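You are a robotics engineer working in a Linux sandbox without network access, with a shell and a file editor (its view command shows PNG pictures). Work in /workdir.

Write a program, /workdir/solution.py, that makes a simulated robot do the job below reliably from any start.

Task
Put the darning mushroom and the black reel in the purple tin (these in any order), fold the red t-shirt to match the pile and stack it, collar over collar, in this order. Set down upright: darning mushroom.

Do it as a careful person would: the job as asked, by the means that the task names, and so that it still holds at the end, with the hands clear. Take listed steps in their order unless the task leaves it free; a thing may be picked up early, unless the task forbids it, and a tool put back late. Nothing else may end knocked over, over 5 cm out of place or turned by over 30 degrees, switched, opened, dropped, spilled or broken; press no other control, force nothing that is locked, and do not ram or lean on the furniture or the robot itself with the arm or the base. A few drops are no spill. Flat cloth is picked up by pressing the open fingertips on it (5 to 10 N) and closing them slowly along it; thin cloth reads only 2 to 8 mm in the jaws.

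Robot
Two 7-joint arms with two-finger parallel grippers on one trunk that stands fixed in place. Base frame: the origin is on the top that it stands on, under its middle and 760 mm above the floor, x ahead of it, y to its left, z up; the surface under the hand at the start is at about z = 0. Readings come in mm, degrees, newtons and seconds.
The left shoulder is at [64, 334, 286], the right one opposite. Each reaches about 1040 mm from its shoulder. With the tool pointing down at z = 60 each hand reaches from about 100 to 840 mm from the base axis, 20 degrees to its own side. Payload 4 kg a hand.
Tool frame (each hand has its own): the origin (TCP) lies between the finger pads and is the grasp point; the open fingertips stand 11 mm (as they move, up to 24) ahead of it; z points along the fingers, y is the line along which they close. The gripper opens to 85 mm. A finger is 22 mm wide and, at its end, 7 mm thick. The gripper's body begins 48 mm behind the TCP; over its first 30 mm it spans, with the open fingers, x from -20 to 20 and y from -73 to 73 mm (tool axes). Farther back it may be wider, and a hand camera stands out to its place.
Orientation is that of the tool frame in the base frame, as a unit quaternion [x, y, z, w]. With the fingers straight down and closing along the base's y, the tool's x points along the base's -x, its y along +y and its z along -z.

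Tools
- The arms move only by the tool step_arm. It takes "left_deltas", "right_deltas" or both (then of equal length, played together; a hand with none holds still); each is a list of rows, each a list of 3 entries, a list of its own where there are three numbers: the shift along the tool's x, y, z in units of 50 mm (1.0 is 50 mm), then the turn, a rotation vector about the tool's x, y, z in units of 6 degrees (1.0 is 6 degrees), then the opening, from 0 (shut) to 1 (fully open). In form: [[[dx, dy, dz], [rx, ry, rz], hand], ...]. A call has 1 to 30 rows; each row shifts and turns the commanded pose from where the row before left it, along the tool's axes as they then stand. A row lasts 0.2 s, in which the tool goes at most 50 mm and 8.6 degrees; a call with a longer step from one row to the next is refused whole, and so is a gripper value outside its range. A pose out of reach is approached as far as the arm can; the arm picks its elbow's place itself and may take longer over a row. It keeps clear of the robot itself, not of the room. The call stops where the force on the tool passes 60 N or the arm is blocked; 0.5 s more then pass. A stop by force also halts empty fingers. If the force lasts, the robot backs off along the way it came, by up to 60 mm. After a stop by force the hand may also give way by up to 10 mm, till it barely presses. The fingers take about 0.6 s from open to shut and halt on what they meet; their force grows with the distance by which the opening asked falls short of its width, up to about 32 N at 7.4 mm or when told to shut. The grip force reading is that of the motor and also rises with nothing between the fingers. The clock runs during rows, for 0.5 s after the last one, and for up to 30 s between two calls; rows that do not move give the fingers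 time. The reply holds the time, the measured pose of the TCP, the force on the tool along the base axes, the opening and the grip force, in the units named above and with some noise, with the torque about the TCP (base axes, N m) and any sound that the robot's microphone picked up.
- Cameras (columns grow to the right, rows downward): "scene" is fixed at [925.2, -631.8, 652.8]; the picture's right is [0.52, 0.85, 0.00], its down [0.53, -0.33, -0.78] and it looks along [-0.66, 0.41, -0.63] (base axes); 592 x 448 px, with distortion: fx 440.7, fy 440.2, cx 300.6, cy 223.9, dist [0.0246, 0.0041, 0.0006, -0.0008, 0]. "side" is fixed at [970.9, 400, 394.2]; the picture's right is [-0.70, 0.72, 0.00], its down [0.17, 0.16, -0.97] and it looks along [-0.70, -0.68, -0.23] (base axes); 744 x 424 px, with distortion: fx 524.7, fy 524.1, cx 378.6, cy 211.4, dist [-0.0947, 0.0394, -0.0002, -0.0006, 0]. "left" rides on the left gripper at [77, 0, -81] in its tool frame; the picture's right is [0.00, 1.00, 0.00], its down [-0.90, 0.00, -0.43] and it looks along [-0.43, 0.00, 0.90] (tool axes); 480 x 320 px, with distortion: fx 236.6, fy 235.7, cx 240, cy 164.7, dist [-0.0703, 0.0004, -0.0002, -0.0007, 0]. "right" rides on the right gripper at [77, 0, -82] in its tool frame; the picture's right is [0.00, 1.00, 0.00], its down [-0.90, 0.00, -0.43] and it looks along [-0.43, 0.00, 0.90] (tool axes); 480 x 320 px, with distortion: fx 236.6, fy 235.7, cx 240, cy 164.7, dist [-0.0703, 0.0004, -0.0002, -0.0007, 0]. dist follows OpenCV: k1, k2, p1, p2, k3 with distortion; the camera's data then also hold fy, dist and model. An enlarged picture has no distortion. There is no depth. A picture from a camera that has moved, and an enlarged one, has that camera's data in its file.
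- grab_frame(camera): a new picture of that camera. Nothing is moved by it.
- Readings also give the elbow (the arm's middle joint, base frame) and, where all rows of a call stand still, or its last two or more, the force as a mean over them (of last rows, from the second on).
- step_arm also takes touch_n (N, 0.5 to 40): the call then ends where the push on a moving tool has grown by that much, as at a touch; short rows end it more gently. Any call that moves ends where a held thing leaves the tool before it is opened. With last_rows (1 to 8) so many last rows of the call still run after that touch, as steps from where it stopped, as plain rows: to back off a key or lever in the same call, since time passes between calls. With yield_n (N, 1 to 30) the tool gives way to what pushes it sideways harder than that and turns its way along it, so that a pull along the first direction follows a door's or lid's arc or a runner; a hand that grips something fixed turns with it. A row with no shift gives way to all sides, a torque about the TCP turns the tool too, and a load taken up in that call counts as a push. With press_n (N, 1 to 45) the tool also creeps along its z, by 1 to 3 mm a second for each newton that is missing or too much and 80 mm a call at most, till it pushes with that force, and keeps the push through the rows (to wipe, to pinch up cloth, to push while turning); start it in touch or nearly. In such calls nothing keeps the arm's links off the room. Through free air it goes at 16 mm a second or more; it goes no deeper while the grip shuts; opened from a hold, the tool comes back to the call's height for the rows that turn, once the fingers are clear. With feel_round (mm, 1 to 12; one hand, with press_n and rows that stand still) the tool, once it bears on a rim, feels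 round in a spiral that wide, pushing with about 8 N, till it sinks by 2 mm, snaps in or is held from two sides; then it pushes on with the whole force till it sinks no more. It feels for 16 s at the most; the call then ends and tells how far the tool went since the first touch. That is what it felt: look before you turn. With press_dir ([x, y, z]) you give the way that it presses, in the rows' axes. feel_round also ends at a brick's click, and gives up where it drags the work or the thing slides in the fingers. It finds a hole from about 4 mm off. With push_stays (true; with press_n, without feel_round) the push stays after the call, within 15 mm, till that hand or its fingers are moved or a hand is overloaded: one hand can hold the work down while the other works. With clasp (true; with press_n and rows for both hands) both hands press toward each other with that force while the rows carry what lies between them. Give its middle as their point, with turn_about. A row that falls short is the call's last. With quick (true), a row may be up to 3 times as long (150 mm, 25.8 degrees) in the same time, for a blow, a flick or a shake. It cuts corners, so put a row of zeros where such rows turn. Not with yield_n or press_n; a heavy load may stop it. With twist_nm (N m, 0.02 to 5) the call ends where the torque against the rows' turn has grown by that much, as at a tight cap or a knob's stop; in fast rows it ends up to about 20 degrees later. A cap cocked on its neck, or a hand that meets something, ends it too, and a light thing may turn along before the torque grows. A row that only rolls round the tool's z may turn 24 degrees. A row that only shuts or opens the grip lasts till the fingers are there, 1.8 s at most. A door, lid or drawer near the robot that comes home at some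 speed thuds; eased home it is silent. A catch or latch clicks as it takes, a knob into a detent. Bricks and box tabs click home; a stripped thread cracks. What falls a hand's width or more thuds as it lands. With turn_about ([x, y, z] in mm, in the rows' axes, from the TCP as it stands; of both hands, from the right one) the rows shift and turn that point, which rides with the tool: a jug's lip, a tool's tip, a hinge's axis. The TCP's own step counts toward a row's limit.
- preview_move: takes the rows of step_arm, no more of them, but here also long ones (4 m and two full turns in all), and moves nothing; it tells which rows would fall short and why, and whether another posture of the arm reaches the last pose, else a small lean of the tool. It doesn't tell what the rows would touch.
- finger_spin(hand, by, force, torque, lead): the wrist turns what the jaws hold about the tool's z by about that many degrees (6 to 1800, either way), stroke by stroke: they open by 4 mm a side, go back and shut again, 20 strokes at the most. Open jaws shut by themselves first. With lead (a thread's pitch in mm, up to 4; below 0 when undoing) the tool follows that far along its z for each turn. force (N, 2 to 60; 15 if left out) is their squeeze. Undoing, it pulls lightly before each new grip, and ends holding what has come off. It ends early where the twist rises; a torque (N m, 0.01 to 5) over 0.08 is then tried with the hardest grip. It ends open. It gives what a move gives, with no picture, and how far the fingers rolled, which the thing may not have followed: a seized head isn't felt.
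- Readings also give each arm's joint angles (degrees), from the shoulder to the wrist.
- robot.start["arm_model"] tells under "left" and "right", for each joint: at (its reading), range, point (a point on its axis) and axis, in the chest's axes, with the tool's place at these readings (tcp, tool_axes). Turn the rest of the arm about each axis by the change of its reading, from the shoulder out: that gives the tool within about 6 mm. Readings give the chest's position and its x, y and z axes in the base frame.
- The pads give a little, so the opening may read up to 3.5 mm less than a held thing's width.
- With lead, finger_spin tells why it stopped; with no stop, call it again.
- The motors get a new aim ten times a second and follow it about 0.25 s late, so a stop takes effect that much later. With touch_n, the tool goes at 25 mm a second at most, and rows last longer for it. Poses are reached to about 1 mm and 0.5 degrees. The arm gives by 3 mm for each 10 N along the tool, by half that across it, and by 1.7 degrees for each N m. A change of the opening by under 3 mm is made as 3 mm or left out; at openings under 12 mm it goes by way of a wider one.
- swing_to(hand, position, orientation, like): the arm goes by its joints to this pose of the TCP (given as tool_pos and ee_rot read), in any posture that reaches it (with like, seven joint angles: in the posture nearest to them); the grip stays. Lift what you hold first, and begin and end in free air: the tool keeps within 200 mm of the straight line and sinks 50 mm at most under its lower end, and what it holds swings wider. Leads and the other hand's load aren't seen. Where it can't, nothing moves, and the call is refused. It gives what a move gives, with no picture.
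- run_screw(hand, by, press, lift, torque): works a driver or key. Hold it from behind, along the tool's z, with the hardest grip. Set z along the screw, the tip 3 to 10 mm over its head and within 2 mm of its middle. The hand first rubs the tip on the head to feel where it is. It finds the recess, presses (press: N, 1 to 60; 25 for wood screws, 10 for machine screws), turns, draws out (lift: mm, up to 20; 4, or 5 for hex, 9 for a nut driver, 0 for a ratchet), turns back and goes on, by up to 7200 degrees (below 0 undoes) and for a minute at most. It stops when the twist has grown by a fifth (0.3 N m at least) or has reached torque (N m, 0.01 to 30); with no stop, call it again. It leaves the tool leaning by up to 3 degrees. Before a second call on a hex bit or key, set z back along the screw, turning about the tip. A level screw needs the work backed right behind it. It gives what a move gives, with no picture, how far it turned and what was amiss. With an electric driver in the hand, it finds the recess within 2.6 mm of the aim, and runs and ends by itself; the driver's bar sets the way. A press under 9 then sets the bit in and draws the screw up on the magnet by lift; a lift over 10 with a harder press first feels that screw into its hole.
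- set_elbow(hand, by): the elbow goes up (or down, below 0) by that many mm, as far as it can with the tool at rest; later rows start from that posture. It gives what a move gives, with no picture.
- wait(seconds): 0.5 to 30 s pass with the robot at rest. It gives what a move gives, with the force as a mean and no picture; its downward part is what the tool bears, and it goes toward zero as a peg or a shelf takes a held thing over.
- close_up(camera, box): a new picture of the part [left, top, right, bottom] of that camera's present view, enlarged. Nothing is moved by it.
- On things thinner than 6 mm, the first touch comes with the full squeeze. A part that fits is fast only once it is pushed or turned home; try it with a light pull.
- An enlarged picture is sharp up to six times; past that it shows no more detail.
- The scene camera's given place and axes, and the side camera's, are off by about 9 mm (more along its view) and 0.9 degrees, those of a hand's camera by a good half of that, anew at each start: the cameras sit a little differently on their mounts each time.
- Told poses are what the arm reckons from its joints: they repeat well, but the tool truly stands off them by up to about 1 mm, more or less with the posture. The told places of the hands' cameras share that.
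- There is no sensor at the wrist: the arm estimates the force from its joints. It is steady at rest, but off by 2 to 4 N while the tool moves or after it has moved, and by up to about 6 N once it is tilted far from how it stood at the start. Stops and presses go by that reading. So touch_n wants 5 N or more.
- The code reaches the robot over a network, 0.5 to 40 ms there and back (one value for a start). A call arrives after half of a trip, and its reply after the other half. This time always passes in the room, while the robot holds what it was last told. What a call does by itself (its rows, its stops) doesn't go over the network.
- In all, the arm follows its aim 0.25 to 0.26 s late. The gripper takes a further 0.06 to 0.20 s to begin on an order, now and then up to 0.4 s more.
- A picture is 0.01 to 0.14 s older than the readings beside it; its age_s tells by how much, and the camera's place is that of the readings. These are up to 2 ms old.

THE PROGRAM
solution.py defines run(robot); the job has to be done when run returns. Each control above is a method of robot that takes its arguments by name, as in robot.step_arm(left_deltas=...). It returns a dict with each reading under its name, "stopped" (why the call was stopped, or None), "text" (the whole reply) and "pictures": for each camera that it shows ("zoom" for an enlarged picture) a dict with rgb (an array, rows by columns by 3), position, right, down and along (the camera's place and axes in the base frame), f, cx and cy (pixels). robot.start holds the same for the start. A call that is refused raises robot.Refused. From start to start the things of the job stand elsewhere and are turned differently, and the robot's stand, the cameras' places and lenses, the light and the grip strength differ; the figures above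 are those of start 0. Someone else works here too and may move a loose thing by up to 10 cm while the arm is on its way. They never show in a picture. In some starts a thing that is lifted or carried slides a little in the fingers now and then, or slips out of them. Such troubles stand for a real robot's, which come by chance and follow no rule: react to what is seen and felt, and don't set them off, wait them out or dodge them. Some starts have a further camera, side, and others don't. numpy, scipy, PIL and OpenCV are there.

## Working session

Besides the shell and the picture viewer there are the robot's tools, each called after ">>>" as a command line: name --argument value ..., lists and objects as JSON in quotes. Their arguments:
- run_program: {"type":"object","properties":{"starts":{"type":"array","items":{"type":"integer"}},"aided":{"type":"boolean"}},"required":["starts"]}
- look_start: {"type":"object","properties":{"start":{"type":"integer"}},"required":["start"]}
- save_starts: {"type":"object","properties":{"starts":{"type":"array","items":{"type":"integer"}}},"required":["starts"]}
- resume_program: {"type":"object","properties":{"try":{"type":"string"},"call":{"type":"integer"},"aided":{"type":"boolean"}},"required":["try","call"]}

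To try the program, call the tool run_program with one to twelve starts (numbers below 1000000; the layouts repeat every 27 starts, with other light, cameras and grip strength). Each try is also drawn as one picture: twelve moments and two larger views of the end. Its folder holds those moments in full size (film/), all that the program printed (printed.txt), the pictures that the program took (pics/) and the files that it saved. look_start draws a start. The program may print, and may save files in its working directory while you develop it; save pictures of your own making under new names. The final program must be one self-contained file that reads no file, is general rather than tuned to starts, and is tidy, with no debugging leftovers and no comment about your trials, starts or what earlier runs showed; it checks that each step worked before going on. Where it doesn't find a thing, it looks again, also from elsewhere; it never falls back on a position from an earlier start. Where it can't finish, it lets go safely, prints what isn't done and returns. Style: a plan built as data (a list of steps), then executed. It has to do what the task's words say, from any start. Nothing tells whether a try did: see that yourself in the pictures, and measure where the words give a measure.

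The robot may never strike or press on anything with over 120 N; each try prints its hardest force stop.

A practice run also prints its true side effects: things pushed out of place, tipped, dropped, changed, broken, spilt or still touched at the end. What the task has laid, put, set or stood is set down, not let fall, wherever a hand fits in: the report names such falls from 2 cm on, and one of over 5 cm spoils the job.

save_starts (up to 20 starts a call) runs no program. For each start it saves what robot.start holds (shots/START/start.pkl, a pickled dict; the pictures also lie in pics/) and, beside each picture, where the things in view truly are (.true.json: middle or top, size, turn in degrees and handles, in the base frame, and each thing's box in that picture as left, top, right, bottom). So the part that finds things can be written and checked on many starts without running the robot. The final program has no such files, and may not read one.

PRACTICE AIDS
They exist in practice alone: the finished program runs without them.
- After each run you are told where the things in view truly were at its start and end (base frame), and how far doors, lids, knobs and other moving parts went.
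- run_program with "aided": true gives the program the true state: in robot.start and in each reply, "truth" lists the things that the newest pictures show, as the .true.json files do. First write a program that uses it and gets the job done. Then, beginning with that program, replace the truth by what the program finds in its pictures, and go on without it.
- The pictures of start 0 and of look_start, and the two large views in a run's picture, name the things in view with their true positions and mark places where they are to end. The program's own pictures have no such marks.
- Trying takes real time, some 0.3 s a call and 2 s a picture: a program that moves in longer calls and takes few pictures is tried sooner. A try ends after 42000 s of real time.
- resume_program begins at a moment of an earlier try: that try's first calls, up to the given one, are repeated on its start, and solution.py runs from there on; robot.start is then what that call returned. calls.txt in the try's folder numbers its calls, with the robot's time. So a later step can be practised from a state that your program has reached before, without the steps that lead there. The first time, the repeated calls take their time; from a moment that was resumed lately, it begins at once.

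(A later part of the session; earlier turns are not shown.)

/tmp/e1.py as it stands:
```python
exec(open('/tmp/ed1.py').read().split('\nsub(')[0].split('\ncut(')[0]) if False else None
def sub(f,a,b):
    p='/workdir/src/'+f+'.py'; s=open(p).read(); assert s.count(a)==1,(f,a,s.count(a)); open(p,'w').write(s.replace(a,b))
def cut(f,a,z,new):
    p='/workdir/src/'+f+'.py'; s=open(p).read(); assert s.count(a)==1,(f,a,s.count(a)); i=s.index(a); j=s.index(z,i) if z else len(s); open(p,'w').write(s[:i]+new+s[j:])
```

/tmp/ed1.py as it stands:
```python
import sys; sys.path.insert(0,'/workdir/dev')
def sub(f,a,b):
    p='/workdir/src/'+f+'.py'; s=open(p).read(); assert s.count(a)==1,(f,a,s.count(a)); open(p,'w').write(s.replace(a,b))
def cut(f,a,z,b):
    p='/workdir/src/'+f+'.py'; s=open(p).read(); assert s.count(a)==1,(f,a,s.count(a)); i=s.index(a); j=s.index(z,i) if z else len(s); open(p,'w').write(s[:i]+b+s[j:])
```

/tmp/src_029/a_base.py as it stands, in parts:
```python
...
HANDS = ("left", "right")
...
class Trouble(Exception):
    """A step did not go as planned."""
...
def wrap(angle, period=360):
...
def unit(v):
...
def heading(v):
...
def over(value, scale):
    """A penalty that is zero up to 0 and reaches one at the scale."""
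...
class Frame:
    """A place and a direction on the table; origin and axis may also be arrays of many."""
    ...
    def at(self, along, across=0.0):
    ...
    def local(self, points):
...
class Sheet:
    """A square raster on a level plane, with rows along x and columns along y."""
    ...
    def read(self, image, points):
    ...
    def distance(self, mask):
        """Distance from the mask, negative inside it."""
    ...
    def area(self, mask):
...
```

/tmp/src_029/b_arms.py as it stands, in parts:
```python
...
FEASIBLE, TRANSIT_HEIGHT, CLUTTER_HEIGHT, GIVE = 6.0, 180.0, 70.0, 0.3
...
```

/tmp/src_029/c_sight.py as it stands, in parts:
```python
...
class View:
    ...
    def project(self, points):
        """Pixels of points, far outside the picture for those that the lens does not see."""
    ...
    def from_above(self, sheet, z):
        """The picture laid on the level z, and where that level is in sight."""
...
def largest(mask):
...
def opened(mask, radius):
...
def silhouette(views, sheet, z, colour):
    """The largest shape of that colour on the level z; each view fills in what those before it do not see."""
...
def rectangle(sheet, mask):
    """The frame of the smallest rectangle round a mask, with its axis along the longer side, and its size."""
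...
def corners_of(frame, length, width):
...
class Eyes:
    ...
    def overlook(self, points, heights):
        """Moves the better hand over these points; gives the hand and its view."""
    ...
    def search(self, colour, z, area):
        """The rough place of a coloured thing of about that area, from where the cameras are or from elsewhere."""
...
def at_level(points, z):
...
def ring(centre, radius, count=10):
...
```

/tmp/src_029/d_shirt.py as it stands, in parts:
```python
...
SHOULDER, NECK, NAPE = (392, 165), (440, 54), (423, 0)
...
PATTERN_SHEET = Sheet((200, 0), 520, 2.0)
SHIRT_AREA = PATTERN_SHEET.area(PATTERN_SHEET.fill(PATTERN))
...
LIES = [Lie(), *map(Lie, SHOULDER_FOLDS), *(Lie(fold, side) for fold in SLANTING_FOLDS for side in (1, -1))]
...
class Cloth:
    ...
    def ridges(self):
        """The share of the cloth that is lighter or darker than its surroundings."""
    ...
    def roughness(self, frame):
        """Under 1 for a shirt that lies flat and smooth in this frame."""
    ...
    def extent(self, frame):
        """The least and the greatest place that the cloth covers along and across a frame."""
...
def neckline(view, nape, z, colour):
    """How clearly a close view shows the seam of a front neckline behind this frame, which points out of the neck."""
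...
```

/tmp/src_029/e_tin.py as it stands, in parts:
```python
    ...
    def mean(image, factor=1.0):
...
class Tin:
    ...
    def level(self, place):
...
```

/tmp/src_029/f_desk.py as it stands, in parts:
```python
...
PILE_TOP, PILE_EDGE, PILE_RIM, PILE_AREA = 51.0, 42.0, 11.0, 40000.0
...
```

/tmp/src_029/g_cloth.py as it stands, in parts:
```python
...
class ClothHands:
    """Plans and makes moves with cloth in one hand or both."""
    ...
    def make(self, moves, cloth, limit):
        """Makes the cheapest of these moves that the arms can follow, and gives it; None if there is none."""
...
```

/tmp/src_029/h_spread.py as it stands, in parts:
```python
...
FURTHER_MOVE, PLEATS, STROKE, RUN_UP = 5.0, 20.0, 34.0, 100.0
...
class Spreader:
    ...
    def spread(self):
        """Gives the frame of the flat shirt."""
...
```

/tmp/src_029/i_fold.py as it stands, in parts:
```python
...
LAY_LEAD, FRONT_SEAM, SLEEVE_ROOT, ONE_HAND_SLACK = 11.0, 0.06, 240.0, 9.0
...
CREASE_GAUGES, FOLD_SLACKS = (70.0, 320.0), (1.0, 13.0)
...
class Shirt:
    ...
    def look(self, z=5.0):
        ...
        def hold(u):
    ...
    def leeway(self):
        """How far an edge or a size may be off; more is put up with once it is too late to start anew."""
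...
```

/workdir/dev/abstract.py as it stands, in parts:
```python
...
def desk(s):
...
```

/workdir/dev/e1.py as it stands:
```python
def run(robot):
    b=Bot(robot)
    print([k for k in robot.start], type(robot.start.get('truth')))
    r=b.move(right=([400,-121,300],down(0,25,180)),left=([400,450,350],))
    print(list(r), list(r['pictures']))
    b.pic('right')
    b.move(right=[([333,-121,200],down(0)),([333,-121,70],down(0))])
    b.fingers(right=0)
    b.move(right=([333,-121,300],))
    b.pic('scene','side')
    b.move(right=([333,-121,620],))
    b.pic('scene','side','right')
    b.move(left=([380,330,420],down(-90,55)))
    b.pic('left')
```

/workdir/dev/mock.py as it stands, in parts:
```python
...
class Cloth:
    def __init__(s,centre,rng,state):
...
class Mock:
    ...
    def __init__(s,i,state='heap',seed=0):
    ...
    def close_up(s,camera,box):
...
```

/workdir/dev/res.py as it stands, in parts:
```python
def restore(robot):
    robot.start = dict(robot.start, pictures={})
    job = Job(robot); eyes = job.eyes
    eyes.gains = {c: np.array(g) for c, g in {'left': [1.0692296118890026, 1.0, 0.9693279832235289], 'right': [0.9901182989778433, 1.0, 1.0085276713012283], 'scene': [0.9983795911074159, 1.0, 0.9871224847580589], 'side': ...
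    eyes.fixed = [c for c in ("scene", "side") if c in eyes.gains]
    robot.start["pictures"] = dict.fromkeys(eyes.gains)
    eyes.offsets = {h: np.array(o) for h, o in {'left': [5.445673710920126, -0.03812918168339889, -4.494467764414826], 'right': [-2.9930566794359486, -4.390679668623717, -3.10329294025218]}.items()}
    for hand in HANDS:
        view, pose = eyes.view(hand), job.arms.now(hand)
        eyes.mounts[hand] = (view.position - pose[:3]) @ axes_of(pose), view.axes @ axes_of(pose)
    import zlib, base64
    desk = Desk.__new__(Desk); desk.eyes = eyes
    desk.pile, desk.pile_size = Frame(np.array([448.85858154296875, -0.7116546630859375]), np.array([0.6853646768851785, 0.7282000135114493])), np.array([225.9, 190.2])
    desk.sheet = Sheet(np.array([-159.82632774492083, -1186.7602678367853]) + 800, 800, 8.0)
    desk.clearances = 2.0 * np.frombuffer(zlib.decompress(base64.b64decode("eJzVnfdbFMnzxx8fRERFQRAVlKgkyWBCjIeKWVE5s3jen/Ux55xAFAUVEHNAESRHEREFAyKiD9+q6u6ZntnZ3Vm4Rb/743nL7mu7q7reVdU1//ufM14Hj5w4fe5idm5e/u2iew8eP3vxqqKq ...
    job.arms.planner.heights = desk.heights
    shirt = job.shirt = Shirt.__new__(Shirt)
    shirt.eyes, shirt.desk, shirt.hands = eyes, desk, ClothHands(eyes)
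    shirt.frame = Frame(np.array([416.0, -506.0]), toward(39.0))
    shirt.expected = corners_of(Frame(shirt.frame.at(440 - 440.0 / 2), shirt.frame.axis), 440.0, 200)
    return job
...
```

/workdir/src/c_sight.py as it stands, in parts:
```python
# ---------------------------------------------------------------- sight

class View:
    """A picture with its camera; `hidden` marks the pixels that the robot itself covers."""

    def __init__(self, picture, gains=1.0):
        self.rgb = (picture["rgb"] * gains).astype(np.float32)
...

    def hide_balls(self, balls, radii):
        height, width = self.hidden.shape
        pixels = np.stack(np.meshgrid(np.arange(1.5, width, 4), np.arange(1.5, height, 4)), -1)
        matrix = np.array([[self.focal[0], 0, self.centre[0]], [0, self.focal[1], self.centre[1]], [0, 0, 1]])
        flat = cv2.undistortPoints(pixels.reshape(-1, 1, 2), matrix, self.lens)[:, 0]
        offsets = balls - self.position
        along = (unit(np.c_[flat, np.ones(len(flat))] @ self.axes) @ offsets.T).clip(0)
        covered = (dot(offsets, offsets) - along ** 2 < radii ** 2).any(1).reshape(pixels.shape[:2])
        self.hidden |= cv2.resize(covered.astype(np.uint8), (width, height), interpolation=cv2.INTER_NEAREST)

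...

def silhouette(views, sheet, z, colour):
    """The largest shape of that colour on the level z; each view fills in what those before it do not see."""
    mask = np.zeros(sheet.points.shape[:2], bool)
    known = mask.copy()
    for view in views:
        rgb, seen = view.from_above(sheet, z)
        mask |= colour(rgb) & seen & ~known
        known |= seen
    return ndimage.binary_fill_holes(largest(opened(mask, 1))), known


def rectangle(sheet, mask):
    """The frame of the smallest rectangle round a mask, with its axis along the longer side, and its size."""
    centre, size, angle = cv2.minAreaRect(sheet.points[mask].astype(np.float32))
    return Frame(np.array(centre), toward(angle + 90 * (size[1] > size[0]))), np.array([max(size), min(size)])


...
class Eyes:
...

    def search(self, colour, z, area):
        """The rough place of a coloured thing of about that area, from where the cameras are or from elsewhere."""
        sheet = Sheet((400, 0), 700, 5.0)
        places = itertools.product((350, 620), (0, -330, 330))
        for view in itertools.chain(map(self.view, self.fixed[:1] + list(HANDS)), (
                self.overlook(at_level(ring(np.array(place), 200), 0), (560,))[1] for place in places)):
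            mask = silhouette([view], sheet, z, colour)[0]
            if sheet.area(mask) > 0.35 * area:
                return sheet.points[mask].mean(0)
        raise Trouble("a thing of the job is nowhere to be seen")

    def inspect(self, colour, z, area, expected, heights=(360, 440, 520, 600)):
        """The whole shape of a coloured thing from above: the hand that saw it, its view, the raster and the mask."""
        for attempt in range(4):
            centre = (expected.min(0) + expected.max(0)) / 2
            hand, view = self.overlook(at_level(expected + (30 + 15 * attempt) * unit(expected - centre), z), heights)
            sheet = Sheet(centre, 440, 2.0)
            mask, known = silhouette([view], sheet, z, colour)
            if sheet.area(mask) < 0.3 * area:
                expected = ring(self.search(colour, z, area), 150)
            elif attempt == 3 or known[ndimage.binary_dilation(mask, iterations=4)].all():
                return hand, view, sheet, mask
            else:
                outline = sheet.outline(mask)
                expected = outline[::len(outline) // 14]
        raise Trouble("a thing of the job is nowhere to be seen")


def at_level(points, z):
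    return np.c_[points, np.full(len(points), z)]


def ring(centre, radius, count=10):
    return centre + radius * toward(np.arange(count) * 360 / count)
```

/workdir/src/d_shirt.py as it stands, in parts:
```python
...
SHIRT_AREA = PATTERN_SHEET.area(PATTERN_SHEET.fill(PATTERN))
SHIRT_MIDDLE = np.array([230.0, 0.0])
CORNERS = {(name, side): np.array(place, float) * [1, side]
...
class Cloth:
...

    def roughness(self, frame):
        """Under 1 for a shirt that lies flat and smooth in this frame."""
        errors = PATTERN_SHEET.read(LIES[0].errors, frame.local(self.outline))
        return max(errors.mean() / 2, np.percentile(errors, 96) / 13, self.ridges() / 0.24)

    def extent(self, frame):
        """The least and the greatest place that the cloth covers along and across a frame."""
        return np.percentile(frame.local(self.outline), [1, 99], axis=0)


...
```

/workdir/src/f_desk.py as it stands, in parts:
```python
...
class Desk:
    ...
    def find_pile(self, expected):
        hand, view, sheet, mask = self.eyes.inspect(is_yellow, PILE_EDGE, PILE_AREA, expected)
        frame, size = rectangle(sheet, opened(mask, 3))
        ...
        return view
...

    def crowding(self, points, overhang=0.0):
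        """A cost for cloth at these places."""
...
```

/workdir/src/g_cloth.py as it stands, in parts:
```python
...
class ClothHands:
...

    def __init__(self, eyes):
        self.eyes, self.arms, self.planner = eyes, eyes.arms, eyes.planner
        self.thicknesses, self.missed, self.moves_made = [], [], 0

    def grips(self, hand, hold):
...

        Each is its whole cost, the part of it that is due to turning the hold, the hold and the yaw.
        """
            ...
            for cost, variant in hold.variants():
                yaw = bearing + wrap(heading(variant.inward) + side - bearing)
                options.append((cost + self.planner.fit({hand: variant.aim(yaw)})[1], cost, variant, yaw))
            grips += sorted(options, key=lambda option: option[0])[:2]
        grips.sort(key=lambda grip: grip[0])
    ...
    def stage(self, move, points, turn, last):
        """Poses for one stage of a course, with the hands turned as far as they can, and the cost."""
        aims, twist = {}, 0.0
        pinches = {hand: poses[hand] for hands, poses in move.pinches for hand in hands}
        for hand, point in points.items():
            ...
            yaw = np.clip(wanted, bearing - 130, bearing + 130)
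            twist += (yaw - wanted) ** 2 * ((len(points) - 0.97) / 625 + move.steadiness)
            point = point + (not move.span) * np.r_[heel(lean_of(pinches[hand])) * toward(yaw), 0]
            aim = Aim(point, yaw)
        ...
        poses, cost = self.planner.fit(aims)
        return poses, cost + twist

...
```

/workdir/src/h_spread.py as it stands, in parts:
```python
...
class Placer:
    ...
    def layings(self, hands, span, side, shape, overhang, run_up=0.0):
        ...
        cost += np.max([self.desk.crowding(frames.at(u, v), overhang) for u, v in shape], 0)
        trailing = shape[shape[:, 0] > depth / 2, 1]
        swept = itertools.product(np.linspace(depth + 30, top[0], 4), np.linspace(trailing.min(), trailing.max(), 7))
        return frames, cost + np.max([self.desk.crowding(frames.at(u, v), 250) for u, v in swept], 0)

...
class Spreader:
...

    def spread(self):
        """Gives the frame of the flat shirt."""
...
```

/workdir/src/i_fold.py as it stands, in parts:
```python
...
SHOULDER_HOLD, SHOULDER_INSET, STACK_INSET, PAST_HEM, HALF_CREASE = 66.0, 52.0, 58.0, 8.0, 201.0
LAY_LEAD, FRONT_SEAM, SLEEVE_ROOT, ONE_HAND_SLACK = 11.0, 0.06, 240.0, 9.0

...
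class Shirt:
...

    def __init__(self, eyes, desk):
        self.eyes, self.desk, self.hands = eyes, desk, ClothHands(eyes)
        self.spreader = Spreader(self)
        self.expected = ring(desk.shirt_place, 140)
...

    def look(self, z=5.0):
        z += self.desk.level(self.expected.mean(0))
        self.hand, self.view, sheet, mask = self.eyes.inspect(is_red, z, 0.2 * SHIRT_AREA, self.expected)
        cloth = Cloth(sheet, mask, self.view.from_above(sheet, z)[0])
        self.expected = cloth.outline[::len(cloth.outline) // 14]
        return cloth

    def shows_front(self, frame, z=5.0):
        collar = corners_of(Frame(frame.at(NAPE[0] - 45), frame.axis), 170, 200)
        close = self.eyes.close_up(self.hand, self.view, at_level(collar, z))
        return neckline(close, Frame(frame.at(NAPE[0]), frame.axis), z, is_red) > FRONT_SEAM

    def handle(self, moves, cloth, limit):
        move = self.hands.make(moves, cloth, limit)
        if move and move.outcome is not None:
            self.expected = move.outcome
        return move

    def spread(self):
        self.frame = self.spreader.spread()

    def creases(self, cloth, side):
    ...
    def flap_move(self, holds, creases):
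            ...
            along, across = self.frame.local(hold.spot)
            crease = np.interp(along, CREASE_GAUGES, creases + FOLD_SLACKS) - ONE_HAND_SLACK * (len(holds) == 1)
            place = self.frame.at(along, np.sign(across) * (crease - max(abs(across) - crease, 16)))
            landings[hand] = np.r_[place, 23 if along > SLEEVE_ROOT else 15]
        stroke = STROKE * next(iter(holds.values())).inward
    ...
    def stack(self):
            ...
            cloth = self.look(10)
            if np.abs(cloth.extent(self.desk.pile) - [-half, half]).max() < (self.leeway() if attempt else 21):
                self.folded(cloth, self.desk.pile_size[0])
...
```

```bash
cd /workdir && cat > /tmp/ed30.py <<'E'
exec(open('/tmp/e1.py').read())
# ---- sight
cut('c_sight','def silhouette(','def rectangle(','''def silhouette(views, sheet, z, colour):
    """The largest shape of that colour on the level z, where that level is in sight, and its picture.

    Each view fills in what those before it do not see.
    """
    mask, known = (np.zeros(sheet.points.shape[:2], bool) for _ in range(2))
    picture = np.zeros((*mask.shape, 3), np.float32)
    for view in views:
        rgb, seen = view.from_above(sheet, z)
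        mask |= colour(rgb) & seen & ~known
        picture[~known] = rgb[~known]
        known |= seen
    return ndimage.binary_fill_holes(largest(opened(mask, 1))), known, picture


''')
sub('c_sight','''    def hide_balls(self''','''    def shows(self, points):
        columns, rows = self.project(points).T
        return ndimage.map_coordinates(1 - self.hidden, [rows, columns], order=0).all()

    def hide_balls(self''')
cut('c_sight','    def search(self','def at_level(','''    def search(self, colour, z, area):
        """The rough place of a coloured thing of about that area, from where the cameras are or from elsewhere."""
        sheet, sightings = Sheet((400, 0), 900, 5.0), []
        for view in itertools.chain(map(self.view, self.fixed[:1] + list(HANDS)), (
                self.overlook(at_level(ring(np.array(place), 200), 0), (560,))[1] for place in SEARCH_PLACES)):
            sightings.append(silhouette([view], sheet, z, colour)[0])
            if sheet.area(sightings[-1]) > 0.35 * area:
                break
        mask = max(sightings, key=sheet.area)
        if sheet.area(mask) < 0.05 * area:
            raise Trouble("a thing of the job is nowhere to be seen")
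        return sheet.points[mask].mean(0)

    def inspect(self, colour, z, area, expected, heights=(360, 440, 520, 600)):
        """The shape of a coloured thing from above, put together from as many views as it takes.

        Gives the hand that looked last and its view, and the raster with the thing's mask and picture.
        """
        views = []
        for attempt in range(4):
            centre = (expected.min(0) + expected.max(0)) / 2
            hand, view = self.overlook(at_level(expected + (30 + 15 * attempt) * unit(expected - centre), z), heights)
            sheet = Sheet(centre, 440, 2.0)
            views = sorted(views + [view], key=lambda one: -silhouette([one], sheet, z, colour)[0].sum())
            mask, known, picture = silhouette(views, sheet, z, colour)
            if sheet.area(mask) < 0.3 * area:
                views, expected = [], ring(self.search(colour, z, area), 150)
                continue
            outline = sheet.outline(mask)
            cut = outline[sheet.read(sheet.distance(~known), outline) < 7]
            if attempt == 3 or not len(cut):
                return hand, view, sheet, mask, picture
            expected = np.r_[evenly(outline, 14), evenly(cut + 30 * unit(cut - outline.mean(0)), 14)]
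        raise Trouble("a thing of the job is nowhere to be seen")


def evenly(points, count):
    return points[np.arange(count) * len(points) // count]


''')
sub('c_sight','''# ---------------------------------------------------------------- sight

''','''# ---------------------------------------------------------------- sight

SEARCH_PLACES = [*itertools.product((350, 620), (0, -330, 330)), *itertools.product((750, 400), (-640, 640))]


''')
sub('f_desk','hand, view, sheet, mask = self.eyes.inspect(','hand, view, sheet, mask, _ = self.eyes.inspect(')
cut('i_fold','    def look(self, z=5.0):','    def spread(self):','''    def look(self, z=5.0):
        z += self.desk.level(self.expected.mean(0))
        self.hand, self.view, *shape = self.eyes.inspect(is_red, z, 0.2 * SHIRT_AREA, self.expected)
        cloth = Cloth(*shape)
        self.expected = evenly(cloth.outline, 14)
        return cloth

    def shows_front(self, frame, z=5.0):
        collar = at_level(corners_of(Frame(frame.at(NAPE[0] - 45), frame.axis), 170, 200), z)
        if not self.view.shows(at_level(ring(frame.at(NAPE[0] - 40), 55), z)):
            self.hand, self.view = self.eyes.overlook(collar, (440, 520))
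        close = self.eyes.close_up(self.hand, self.view, collar)
        return neckline(close, Frame(frame.at(NAPE[0]), frame.axis), z, is_red) > FRONT_SEAM

    def handle(self, moves, cloth, limit):
        move = self.hands.make(moves, cloth, limit)
        if move and move.outcome is not None:
            self.expected = move.outcome
        return move

''')
# ---- roughness
cut('d_shirt','    def roughness(self','    def extent(','''    def roughness(self, frame):
        """Under 1 for a shirt whose body lies flat and smooth in this frame, however its sleeves lie."""
        places = frame.local(self.outline)
        body = places[(places[:, 0] < SLEEVE_ROOT) | (np.abs(places[:, 1]) < 150)]
        errors = PATTERN_SHEET.read(LIES[0].errors, body)
        return max(errors.mean() / 1.8, np.percentile(errors, 96) / 11.7, self.ridges() / 0.34)

''')
sub('d_shirt','SHIRT_MIDDLE = np.array([230.0, 0.0])','SHIRT_MIDDLE, SLEEVE_ROOT = np.array([230.0, 0.0]), 242.0')
sub('i_fold','LAY_LEAD, FRONT_SEAM, SLEEVE_ROOT, ONE_HAND_SLACK = 11.0, 0.06, 240.0, 9.0','LAY_LEAD, FRONT_SEAM, ONE_HAND_SLACK = 11.0, 0.06, 9.0')
# ---- hazards
sub('f_desk','''    def crowding(self''','''    def hazard(self, points, z=0.0):
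        """A steep cost for fingertips that would meet something at these places and this height."""
        by_pile = (np.abs(self.pile.local(points)) < self.pile_size / 2 + 50).all(-1)
        cost = over(10 - self.sheet.read(self.clearances, points), 4).clip(0, 6 * FEASIBLE)
        return cost * (z < np.where(by_pile, PILE_TOP - 5, CLUTTER_HEIGHT + 20))

    def crowding(self''')
sub('g_cloth','''    def __init__(self, eyes):
        self.eyes, self.arms, self.planner = eyes, eyes.arms, eyes.planner
''','''    def __init__(self, eyes, desk):
        self.eyes, self.arms, self.planner, self.desk = eyes, eyes.arms, eyes.planner, desk
''')
sub('i_fold','ClothHands(eyes)','ClothHands(eyes, desk)')
sub('g_cloth','''        Each is its whole cost, the part of it that is due to turning the hold, the hold and the yaw.''','''        Each is its whole cost, the part of it that is not due to the arm's posture, the hold and the yaw.''')
sub('g_cloth','''                yaw = bearing + wrap(heading(variant.inward) + side - bearing)
''','''                yaw = bearing + wrap(heading(variant.inward) + side - bearing)
                cost += self.desk.hazard(hold.spot - (hold.gap + 4) * variant.inward, hold.ground)
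''')
sub('g_cloth','''        aims, twist = {}, 0.0
''','''        aims, extra = {}, 0.0
''')
sub('g_cloth','''            twist += (yaw - wanted) ** 2 * ((len(points) - 0.97) / 625 + move.steadiness)
''','''            extra += (yaw - wanted) ** 2 * ((len(points) - 0.97) / 625 + move.steadiness)
            extra += self.desk.hazard(point[:2] + np.outer((0, last), move.stroke), point[2]).max()
''')
sub('g_cloth','return poses, cost + twist','return poses, cost + extra')
sub('h_spread','''        trailing = shape[shape''','''        cost += np.max([self.desk.hazard(frames.at(u, way * span / 2))
                        for u in (-STROKE, 0, 50) for way in (1, -1)], 0)
        trailing = shape[shape''')
sub('h_spread','''        return frames, cost + np.max([self.desk.crowding(frames.at(u, v), 250) for u, v in swept], 0)''',
'''        return frames, cost + np.max([self.desk.crowding(frames.at(u, v), 250 if span else 0) for u, v in swept], 0)''')
# ---- side folds, stack
sub('i_fold','''            crease = np.interp(along, CREASE_GAUGES, creases + FOLD_SLACKS) - ONE_HAND_SLACK * (len(holds) == 1)
''','''            crease = np.interp(along, CREASE_GAUGES, creases + FOLD_SLACKS)
            crease -= ONE_HAND_SLACK * (len(holds) == 1 and along < SLEEVE_ROOT)
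''')
sub('i_fold','< (self.leeway() if attempt else 21):','< self.leeway() + 4:')
E
python3 /tmp/ed30.py && awk 'length>120' src/*.py; cat dev/abstract.py; sed -n 1,200p dev/mock.py | head -150
```

```text
# abstract.py START [N]: plays the relay choices on the desk map of run 027 with an ideal shirt and some noise
import sys,re,glob,pickle,time; sys.path.insert(0,'/workdir/dev')
from S import *
def desk(s):
    r=f'/workdir/runs/027_start{s}'; N=pickle.load(open(r+'/desk.note','rb')); sh=S.Sheet(N['corner']+800,800,4.); pile=S.Frame(*N['pile'])
    V=[view(f) for f in sorted(glob.glob(r+'/p0[0-3]*_pile_[lr]*.pkl'))[-1:]+sorted(glob.glob(r+'/p0[0-3]*_desk_[lr]*.pkl'))[-2:]]
    d=S.Desk.__new__(S.Desk); d.pile,d.pile_size,d.sheet=pile,N['size']+3,sh
    m=re.match(r'TIN \S+ (\[.*?\]) (-?\d+)',[l for l in open(r+'/log.txt') if l.startswith('TIN')][-1])
    d.tin=types.SimpleNamespace(frame=S.Frame(np.array(eval(m[1])[:2]),S.toward(int(m[2])))); pl=S.Planner(pickle.load(open(f'/workdir/shots/{s%27}/start.pkl','rb')))
    d.eyes=types.SimpleNamespace(planner=pl,arms=None); free=d.free_ground(V); d.clearances=sh.distance(~free&(d.overhang(sh.points)<-10)); d.places=sh.points[::6,::6][free[::6,::6]]; pl.heights=d.heights
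    return d,S.ClothHands(d.eyes)
def cloth_at(fr,rough):
    sh=S.Sheet(fr.at(220),440,2.); c=S.Cloth(sh,sh.fill([fr.at(*p) for p in S.PATTERN]),None); c.roughness=lambda f:rough; return c
if __name__=='__main__':
    s=int(sys.argv[1]); d,H=desk(s); t=time.time(); sp=S.Spreader(types.SimpleNamespace(desk=d,hands=H)); P=sp.placer
    a0=S.heading(d.pile.axis); I=lambda v:np.rint(v).astype(int).tolist(); D=lambda p:I(d.pile.local(p)+[404,280]); A=lambda v:I(S.wrap(S.heading(v)-a0)); N=lambda r:' '.join(f'{n[0]}{k:+d}' for n,k in r.pair)+' f%+d'%r.face
    print('start',s,'pile',I(a0),'cpu',round(time.time()-t),'least',round(P.least_cost,1))
    for sm in (True,False):
        for r in sorted(P.relays,key=lambda r:P.rankings[r,sm][0][0])[:4]:
            k,fr=P.rankings[r,sm][0]; res=r.result(fr); print('  smooth',sm,N(r),'rank %.1f'%k,'shirt',D(res.origin),A(res.axis),'fold %.1f'%P.folding_cost(res))
    for h in S.HANDS: print('  line',h,[(round(c,1),D(f.origin),A(f.axis)) for c,f in P.line_frames(h)])
    starts=[]
    for span,shape in ((470,S.LONG_SHAPE),(290,S.DEEP_SHAPE)):
        for side in (1,-1):
            R=P.sheet_frames(span,side,shape); print('  sheet',span,side,[(round(c,1),D(f.origin),A(f.axis)) for c,f in R])
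    rng=np.random.default_rng(s)
    for n in range(int(sys.argv[2])):
        ang=a0+n*360/int(sys.argv[2])+rng.uniform(-15,15); mid=d.pile.at(300-404+rng.uniform(-30,30),-130-280+rng.uniform(-50,50)); fr=S.Frame(S.Frame(mid,S.toward(ang)).at(-220),S.toward(ang))
        face,smooth=int(rng.choice([1,-1])),False; sp.tried,sp.doubts=[],0; out=f'{D(fr.origin)} {A(fr.axis)} f{face:+d}:'
        for k in range(7):
            c=cloth_at(fr,0.6 if smooth else 2.0)
            if face==1 and sp.can_be_folded(c,fr): out+=f' DONE in {k} cost {P.side_cost(fr)+P.ending(fr)[0]:.1f}'; break
            m=H.choose(list(sp.relayings(c,S.LIES[0],fr,face)),6*S.FEASIBLE)
            if not m: out+=' STUCK'; break
            r=m.relay; sp.tried.append(r.kind); ax=-S.unit(m.stroke); held=S.Frame(np.mean([p[:2] for p in m.course[-1][0].values()],0)+rng.normal(0,8,2),S.toward(S.heading(ax)+rng.normal(0,2.5)))
            fr,face,smooth=r.result(held),r.face,r.leaves_smooth(smooth); out+=f' > {N(r)} ({m.cost:.0f}) {D(fr.origin)} {A(fr.axis)}'
        print(out,flush=True)
"""Local stand-in: IK arms, a crude cloth without self-collision, and flat-shaded pictures."""
import sys,os,json,glob,time,pickle,numpy as np,cv2
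sys.path.insert(0,'/workdir/dev')
from common import load,proj
from kin import Arm
from scipy.spatial.transform import Rotation as Rot
from scipy.spatial import Delaunay
HALF=np.array([(0,158),(266,160),(256,200),(335,248),(392,165),(440,54),(426,28),(423,0)],float); POLY=np.r_[HALF,HALF[-2::-1]*[1,-1]]
def R2(a): a=np.radians(a); return np.array([[np.cos(a),-np.sin(a)],[np.sin(a),np.cos(a)]])
class Cloth:
    def __init__(s,centre,rng,state):
        P=[]
        for a,b in zip(POLY,np.roll(POLY,-1,0)):
            n=max(1,round(np.linalg.norm(b-a)/22)); P+=[a+(b-a)*k/n for k in range(n)]
        c=POLY.astype('f4')
        P+=[(u,v+(i%2)*11) for i,u in enumerate(np.arange(0,440,19.)) for v in np.arange(-250,250,22.) if cv2.pointPolygonTest(c,(u,v+(i%2)*11),True)>12]
        s.uv=P=np.array(P); T=Delaunay(P).simplices; s.T=T=T[[cv2.pointPolygonTest(c,tuple(P[t].mean(0)),True)>0.5 for t in T]]
        E=np.unique(np.sort(np.r_[T[:,:2],T[:,1:],T[:,::2]],1),axis=0); s.groups=[]; E=list(map(tuple,E))
        while E:
            used=set(); g=[]; rest=[]
            for e in E:
                if e[0] in used or e[1] in used: rest.append(e)
                else: g.append(e); used|=set(e)
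            g=np.array(g); s.groups.append((g[:,0],g[:,1],np.linalg.norm(P[g[:,0]]-P[g[:,1]],axis=1))); E=rest
        s.idx=[np.linalg.norm(P-k,axis=1).argmin() for k in((0,158),(0,-158),(335,-248),(335,248),(423,0))]
        X=P-[200,0]
        if state=='heap':
            for k in range(4):
                X=X-X.mean(0); n=R2(rng.uniform(0,360))[0]; d=X@n-rng.uniform(15,50); X=X-2*np.maximum(d,0)[:,None]*n
            X=X-X.mean(0)
        else: X=(X*[1,state[1]])@R2(state[0]).T
        s.X=np.c_[X+centre,np.zeros(len(X))]; s.pins={}
    def step(s,tips,ground):
        if not s.pins: return
        X=s.X; w=np.ones(len(X))
        for h,(i,o) in s.pins.items(): X[i]=tips[h]+o; w[i]=0
        for it in range(3):
            old=X.copy(); g=ground(X); X[:,2]=np.where(w>0,np.maximum(X[:,2]-5,np.minimum(g,X[:,2]+3)),X[:,2])
            for k in range(4):
                for h,(i,o) in s.pins.items():
                    d=X-X[i[0]]; L=np.linalg.norm(d,axis=1)+1e-9; m=np.linalg.norm(s.uv-s.uv[i[0]],axis=1)*1.03+8
                    X-=d*(np.maximum(L-m,0)/L*w)[:,None]
                ww=w*np.where(X[:,2]<=g+.5,.25,1)
                for a,b,L0 in s.groups:
                    d=X[b]-X[a]; L=np.linalg.norm(d,axis=1)+1e-9; e=L-L0; e=np.where((e<0)&(ww[a]+ww[b]<.6),e*.05,np.where(e<0,e*.8,e))
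                    c=d*(e/L/(ww[a]+ww[b]+1e-9))[:,None]; X[a]+=c*ww[a,None]; X[b]-=c*ww[b,None]
                X[:,2]=np.where(w>0,np.maximum(X[:,2],np.minimum(g,old[:,2]+3)),X[:,2])
            st=(X[:,2]<=g+.5)&(w>0); m=np.linalg.norm(X[st,:2]-old[st,:2],axis=1)+1e-9
            X[st,:2]=old[st,:2]+(X[st,:2]-old[st,:2])*(np.maximum(m-.8,0)/m)[:,None]
class Mock:
    class Refused(Exception): pass
    def __init__(s,i,state='heap',seed=0):
        s.start=load(i); s.st={k:v for k,v in s.start.items() if k not in('pictures',)}; s.st['pictures']={}
        s.arm={h:Arm(s.start,h) for h in('left','right')}; s.q={h:s.arm[h].q0.copy() for h in s.arm}; s.t=0; s.calls=0
        s.cmd={h:(np.array(s.st[h+'_tool_pos'],float),Rot.from_quat(s.st[h+'_ee_rot'])) for h in s.arm}; s.gap={h:85. for h in s.arm}
        T={}
        for j in ([i,1] if i in(1,2,5,6,7,10,16,21,22,23) else [i] if i==11 else [i,0,4,8,9,13,14,3]):
          for f in glob.glob(f'/workdir/shots/{j}/pics/*.true.json'):
            for t in json.load(open(f))['things']:
                if 'centre' in t: T.setdefault(t['name'],t)
        s.T=T; s.lay='A' if i in(1,2,5,6,7,10,16,21,22,23) else 'C' if i==11 else 'B'
        s.D={'A':(np.eye(2),np.zeros(2)),'C':(np.eye(2),np.array([0,-200.])),'B':(R2(45),np.array([353,-495.]))}[s.lay]
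        s.obj={n:np.array(T[n]['centre'][:2]+[9.]) for n in('darning mushroom','black reel')}; s.held={}
        s.cloth=Cloth(np.array(T['red t-shirt']['centre'][:2]),np.random.default_rng(seed+i),state)
        s.mount={}
        for h in s.arm:
            p=s.start['pictures'][h]; R=s.cmd[h][1].as_matrix()
            s.mount[h]=(np.array(p['position'])-s.cmd[h][0])@R,np.array([p[k] for k in('right','down','along')])@R
        s.gains={c:sys.modules['sol'].white_gains(p['rgb']) for c,p in s.start['pictures'].items()}
        s.worst=dict(short=0,near=1e9)
    def toD(s,P): return (P[...,:2]-s.D[1])@s.D[0]
    def ground(s,X):
        p=s.T['folded yellow t-shirt']; l=(X[:,:2]-p['centre'][:2])@R2(p['yaw'])
        return np.where((np.abs(l)<[95,115]).all(1),51.,np.where(s.toD(X)[:,0]>556,-700.,0))
    def step_arm(s,left_deltas=None,right_deltas=None,touch_n=None):
        rows={h:r for h,r in(('left',left_deltas),('right',right_deltas)) if r}; n=len(next(iter(rows.values()))); assert n<=30 and all(len(r)==n for r in rows.values())
        txt=''; stopped=None; s.calls+=1
        tipof=lambda h:s.cmd[h][0]+s.cmd[h][1].apply([0,0,24])
        for k in range(n):
            t0={h:tipof(h) for h in s.arm}
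            for h,r in rows.items():
                d,w,g=r[k]; assert np.linalg.norm(d)<=1 and np.linalg.norm(w)*6<=8.6 and 0<=g<=1
                p,R=s.cmd[h]; p=p+R.apply(np.array(d)*50); R=R*Rot.from_rotvec(np.array(w)*6,degrees=True); s.cmd[h]=p,R
                s.q[h],e,a=s.arm[h].ik(p,R.as_matrix(),s.q[h],5)
                if e>4 or a>2: txt+=f'{h} {k} short {e:.0f} {a:.0f} q{np.degrees(s.q[h]).astype(int)}; '; s.worst['short']=max(s.worst['short'],e)
                old,s.gap[h]=s.gap[h],g*85; tip=tipof(h)
                if old>=1>s.gap[h]:
                    for nme,o in s.obj.items():
                        if np.linalg.norm(o[:2]-p[:2])<12 and p[2]<o[2]+64: s.held[h]=nme,R.inv().apply(o-p)
                    X=s.cloth.X; dd=np.linalg.norm(X[:,:2]-tip[:2],axis=1); i=np.argsort(dd); i=i[dd[i]<max(13,min(dd.min()+.1,17))]
                    if h not in s.held and len(i) and tip[2]<s.ground(tip[None])[0]+22:
                        i=i[:1] if np.ptp(s.cloth.uv[i],axis=0).max()<30 else i; s.cloth.pins[h]=i,(X[i]-tip)*[1,1,0]*.5
                if s.gap[h]>10:
                    if h in s.held and s.gap[h]>30: s.held.pop(h)
                    if s.cloth.pins.pop(h,None) and not s.cloth.pins: s.cloth.X[:,2]=np.maximum(s.ground(s.cloth.X),np.minimum(0,s.cloth.X[:,2]))
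                if h in s.held:
                    nme,o=s.held[h]; s.obj[nme]=p+R.apply(o)
                    if touch_n and s.obj[nme][2]<13: stopped='touch'
            m=max(1,int(max(np.linalg.norm(tipof(h)-t0[h]) for h in s.arm)/9))
            for j in range(m): s.cloth.step({h:t0[h]+(tipof(h)-t0[h])*(j+1)/m for h in s.arm},s.ground)
            if touch_n and len(s.cloth.pins)==2:
                a,b=(s.cloth.uv[s.cloth.pins[h][0]] for h in s.arm)
                if np.linalg.norm(tipof('left')-tipof('right'))>np.linalg.norm(a[:,None]-b,axis=-1).min()+8: stopped='touch'
            L=[]
            for h in s.arm:
                x,X,P,A=s.arm[h].fk(s.q[h]); c=[P[1],P[3],P[5],x-60*X[:,2]]; L.append(np.concatenate([np.linspace(a,b,10) for a,b in zip(c,c[1:])]))
            near=np.linalg.norm(L[0][:,None]-L[1],axis=-1).min(); s.worst['near']=min(s.worst['near'],near)
            if near<115: txt+=f'row {k} arms {near:.0f}; '
            s.t+=.2
            if stopped: break
        for h in s.arm:
            x,X,P,_=s.arm[h].fk(s.q[h]); s.st[h+'_tool_pos']=list(x); s.st[h+'_ee_rot']=list(Rot.from_matrix(X).as_quat()); s.st[h+'_joint angles']=list(np.degrees(s.q[h])); s.st[h+'_elbow']=list(P[3])
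            s.st[h+'_finger_gap']=max(round(s.gap[h],1),3.5*(h in s.cloth.pins),{'darning mushroom':21,'black reel':24}[s.held[h][0]] if h in s.held else 0)
        s.t+=.5; s.st['time']=round(s.t,1); s.st['text']=txt[:200]; s.st['stopped']=stopped; return dict(s.st)
    def swing_to(s,hand,position,orientation,like):
        R=Rot.from_quat(orientation); q,e,a=s.arm[hand].ik(np.array(position),R.as_matrix(),np.radians(like),40)
        if e>3 or a>2: raise s.Refused(f'no posture {e:.0f} {a:.0f}')
        s.q[hand]=q; s.cmd[hand]=np.array(position),R; s.t+=1.5
        return s.step_arm(**{hand+'_deltas':[[[0,0,0],[0,0,0],s.gap[hand]/85]]})
    def preview_move(s,left_deltas=None,right_deltas=None):
        txt=''
        for h,rows in(('left',left_deltas),('right',right_deltas)):
            p,R=s.cmd[h]; q=s.q[h]; bad=[]
            for k,(d,w,g) in enumerate(rows or []):
                p=p+R.apply(np.array(d)*50); R=R*Rot.from_rotvec(np.array(w)*6,degrees=True); q,e,a=s.arm[h].ik(p,R.as_matrix(),q,10)
                if e>3 or a>2: bad.append((k+1,e,a))
            if bad: txt+=f"{h} hand would fall short: row {', '.join(str(b[0]) for b in bad)} (row {bad[0][0]}: joint; short by {bad[0][1]:.1f} mm and {bad[0][2]:.1f} degrees)\n"
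        return dict(text=txt or 'every row is in reach')
    def cam(s,c):
        p=dict(s.start['pictures'][c]); p['cam']=c
        if c in s.arm:
            R=Rot.from_quat(s.st[c+'_ee_rot']).as_matrix(); p['position']=s.st[c+'_tool_pos']+R@s.mount[c][0]
            p['right'],p['down'],p['along']=s.mount[c][1]@R.T
        return p
    def render(s,p):
        H,W=p['rgb'].shape[:2]; u,v=np.meshgrid(np.arange(W),np.arange(H)); K=np.array([[p['f'],0,p['cx']],[0,p.get('fy',p['f']),p['cy']],[0,0,1]])
        f=cv2.undistortPoints(np.stack([u,v],-1).reshape(-1,1,2).astype('f4'),K,np.array(p.get('dist',[0]*5),float))[:,0]
        r=np.c_[f,np.ones(len(f))]@np.array([p[k] for k in('right','down','along')]); G=s.toD(p['position']+r*(-p['position'][2]/np.minimum(r[:,2],-.01))[:,None])
        im=np.zeros((H*W,3),'u1'); im[:]=(100,96,88); im[(G[:,0]<290)&(G[:,1]>-430)]=(75,48,10); im[(G[:,0]>556)|(G[:,0]<-350)]=(90,95,100); im=im.reshape(H,W,3)
        def poly(P,col):
            uv,z=proj({**p,'dist':None},P)
            if z.min()>20 and (np.abs(uv-[W/2,H/2]).max(1)<[W*.8]).any():
                if (np.abs(uv-[W/2,H/2]).max()<W): uv=proj(p,P)[0]
                cv2.fillConvexPoly(im,cv2.convexHull((uv*16).astype('i4')),col,shift=4)
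        def box(c,size,yaw,z0,z1,col): poly(np.array([np.r_[c[:2]+R2(yaw)@(np.array(size[:2])*[a,b]/2),z] for a in(1,-1) for b in(1,-1) for z in(z0,z1)]),col)
        def cyl(c,r0,r1,z0,z1,col): poly(np.array([np.r_[c[:2]+R2(a)[0]*r,z] for a in range(0,360,20) for r,z in((r0,z0),(r1,z1))]),col)
        B=lambda x,y:s.D[0]@[x,y]+s.D[1]; a0=45*(s.lay=='B')
        box(B(431,-560),(260,240),a0,0,25,(40,70,130)); box(B(-190,-120),(220,500),a0,0,40,(60,110,100))
        for n,col in(('small work board',(70,70,70)),('white pile board',(150,150,150)),('folded yellow t-shirt',(145,125,52)),('purple tin',(50,26,76))):
            t=s.T[n]; box(np.array(t['centre']),t['size'],t['yaw'],*t['foot_top_z'],col)
```

```bash
cd /workdir && grep -E "^(LOOK|LIE|CHOSE|VERDICT|NECK|TRY|STEP|##|STRETCH)" runs/029_start2185/log.txt | sed -n '/p096/,$p' | cut -c1-210
```

```text
LOOK p096_look_right.pkl t=378.8 wall=6059 spread 0.41 truth [[506, -517, 21], [429, -475, 17], [605, -262, 28], [615, -237, 44], [761, -215, 2]] 0.42 50.0
LIE None
CHOSE None cpu 0.0
TRY drags
CHOSE cost 4.1 span 0 right [406, -436] in 3 -> [641, -90, 10] stroke 70 cpu 0.1
LOOK p103_look_right.pkl t=425.1 wall=6932 spread 0.42 truth [[589, -249, 2], [587, -132, 19], [627, -462, 8], [491, -533, 1], [485, -401, 11]] 0.43 51.0
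LIE None
CHOSE cost 6.0 span 470 left [625, -117] in -107 -> [655, -63, 15] right [503, -517] in 29 -> [957, -423, 17] stroke 40 cpu 1.5
STRETCH 470 -> 470
LOOK p113_look_right.pkl t=468.9 wall=7881 spread 0.63 truth [[631, -310, 6], [713, -76, 14], [515, -350, 2], [969, -413, 16], [738, -482, 2]] 0.65 31.0
LIE (4, [801, -57], -100, 3.1, [('hem', -1), ('cuff', 1), ('cuff', -1)])
NECK p114_face_zright.pkl 0.16 true face -1
TRY relayings
CHOSE cost 29.1 span 339 left [690, -77] in -10 -> [313, -425, 18] right [532, -344] in 46 -> [531, -685, 15] stroke -140 cpu 0.6
STRETCH 339 -> 339
LOOK p127_look_left.pkl t=526.8 wall=9065 spread 0.83 truth [[436, -313, 2], [302, -408, 2], [518, -698, 13], [736, -265, 6], [712, -528, 2]] 0.84 37.0
LIE (0, [315, -336], -26, 6.7, [('hem', -1), ('cuff', 1), ('cuff', -1)])
NECK p128_face_zleft.pkl 0.11 true face -1
TRY relayings
CHOSE cost 18.3 span 460 left [709, -275] in -124 -> [270, -383, 14] right [510, -676] in 108 -> [623, -679, 11] stroke -130 cpu 0.4
STRETCH 460 -> 463
LOOK p141_look_right.pkl t=584.8 wall=10072 spread 0.73 truth [[510, -199, 2], [749, -365, 12], [631, -672, 22], [257, -371, 4], [510, -447, 8]] 0.74 28.0
LIE (1, [635, -272], -126, 1.3, [('hem', 1), ('hem', -1), ('cuff', 1), ('cuff', -1)])
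TRY relayings
CHOSE cost 23.4 span 292 left [517, -233] in -126 -> [325, -333, 15] right [726, -375] in -126 -> [471, -586, 12] stroke -150 cpu 2.0
STRETCH 292 -> 292
LOOK p154_look_left.pkl t=648.1 wall=10894 spread 0.89 truth [[315, -348, 11], [456, -598, 2], [776, -481, 6], [574, -106, 7], [723, -236, 12]] 0.9 32.0
LIE (0, [358, -473], 31, 2.1, [('hem', 1), ('hem', -1), ('cuff', 1), ('cuff', -1)])
NECK p155_face_zleft.pkl 0.087 true face -1
TRY relayings
CHOSE cost 21.0 span 460 left [564, -126] in -76 -> [270, -383, 15] right [748, -470] in 110 -> [623, -679, 10] stroke -130 cpu 0.6
STRETCH 460 -> 460
LOOK p168_look_right.pkl t=702.8 wall=11723 spread 0.72 truth [[529, -202, 2], [764, -397, 12], [632, -678, 11], [271, -371, 16], [514, -449, 6]] 0.72 26.0
LIE (1, [656, -288], -130, 1.3, [('hem', 1), ('hem', -1), ('cuff', 1), ('cuff', -1)])
TRY relayings
CHOSE cost 23.5 span 292 left [533, -233] in -130 -> [325, -333, 15] right [740, -403] in -130 -> [471, -586, 12] stroke -150 cpu 0.3
STRETCH 292 -> 292
LOOK p181_look_left.pkl t=768.1 wall=12496 spread 0.92 truth [[318, -336, 13], [445, -594, 2], [781, -508, 7], [557, -91, 11], [742, -257, 2]] 0.97 25.0
LIE (0, [361, -461], 28, 0.7, [('hem', 1), ('hem', -1), ('cuff', 1), ('cuff', -1)])
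NECK p182_face_zleft.pkl 0.104 true face -1
TRY relayings
CHOSE cost 23.1 span 460 left [518, -157] in -87 -> [270, -383, 15] right [754, -490] in 127 -> [623, -679, 10] stroke -130 cpu 0.4
STRETCH 460 -> 460
LOOK p193_look_right.pkl t=833.6 wall=13184 spread 0.69 truth [[484, -204, 2], [726, -377, 12], [622, -681, 12], [287, -333, 5], [524, -445, 6]] 0.7 22.0
LIE (1, [616, -275], -127, 3.5, [('hem', 1), ('hem', -1), ('cuff', 1), ('cuff', -1)])
TRY relayings
CHOSE cost 23.4 span 292 left [475, -234] in -127 -> [325, -333, 15] right [694, -386] in -127 -> [471, -586, 12] stroke -150 cpu 1.9
STRETCH 292 -> 292
LOOK p206_look_left.pkl t=885.8 wall=13847 spread 0.91 truth [[308, -339, 9], [447, -604, 2], [779, -511, 5], [542, -153, 1], [734, -259, 5]] 0.93 29.0
LIE (0, [357, -466], 28, 1.0, [('hem', 1), ('hem', -1), ('cuff', 1), ('cuff', -1)])
NECK p207_face_zleft.pkl 0.102 true face -1
TRY relayings
CHOSE cost 24.9 span 460 left [532, -178] in -68 -> [270, -383, 16] right [754, -493] in 130 -> [623, -679, 12] stroke -130 cpu 0.3
STRETCH 460 -> 460
LOOK p220_look_right.pkl t=943.0 wall=14828 spread 0.67 truth [[446, -221, 2], [701, -390, 11], [619, -688, 7], [294, -331, 9], [516, -454, 6]] 0.68 23.0
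LIE (1, [586, -287], -123, 5.7, [('hem', 1), ('hem', -1), ('cuff', 1), ('cuff', -1)])
TRY relayings
CHOSE cost 24.1 span 292 left [676, -402] in -123 -> [325, -357, 15] right [438, -260] in -158 -> [471, -610, 13] stroke -150 cpu 1.3
STRETCH 292 -> 292
LOOK p233_look_right.pkl t=1010.7 wall=15624 spread 0.92 truth [[467, -628, 2], [316, -370, 4], [544, -202, 1], [760, -448, 1], [737, -267, 3]] 0.93 31.0
LIE (0, [381, -499], 32, 0.3, [('hem', 1), ('hem', -1), ('cuff', 1), ('cuff', -1)])
NECK p234_face_zright.pkl 0.02 true face 1
VERDICT True doubts 0 rough 0.28 (mean 0.4 p96 3 ridges 0.07) side 0.1 end 7.1 least 4.8
STEP fold_side 1
LOOK p238_look_right.pkl t=1020.6 wall=15660 spread 0.92 truth [[467, -628, 2], [316, -370, 4], [544, -202, 1], [760, -448, 1], [737, -267, 3]] 0.93 31.0
CHOSE cost 12.1 span 0 left [331, -371] in -23 -> [374, -454, 25] right [588, -172] in -58 -> [654, -277, 23] stroke -58 cpu 0.8
```

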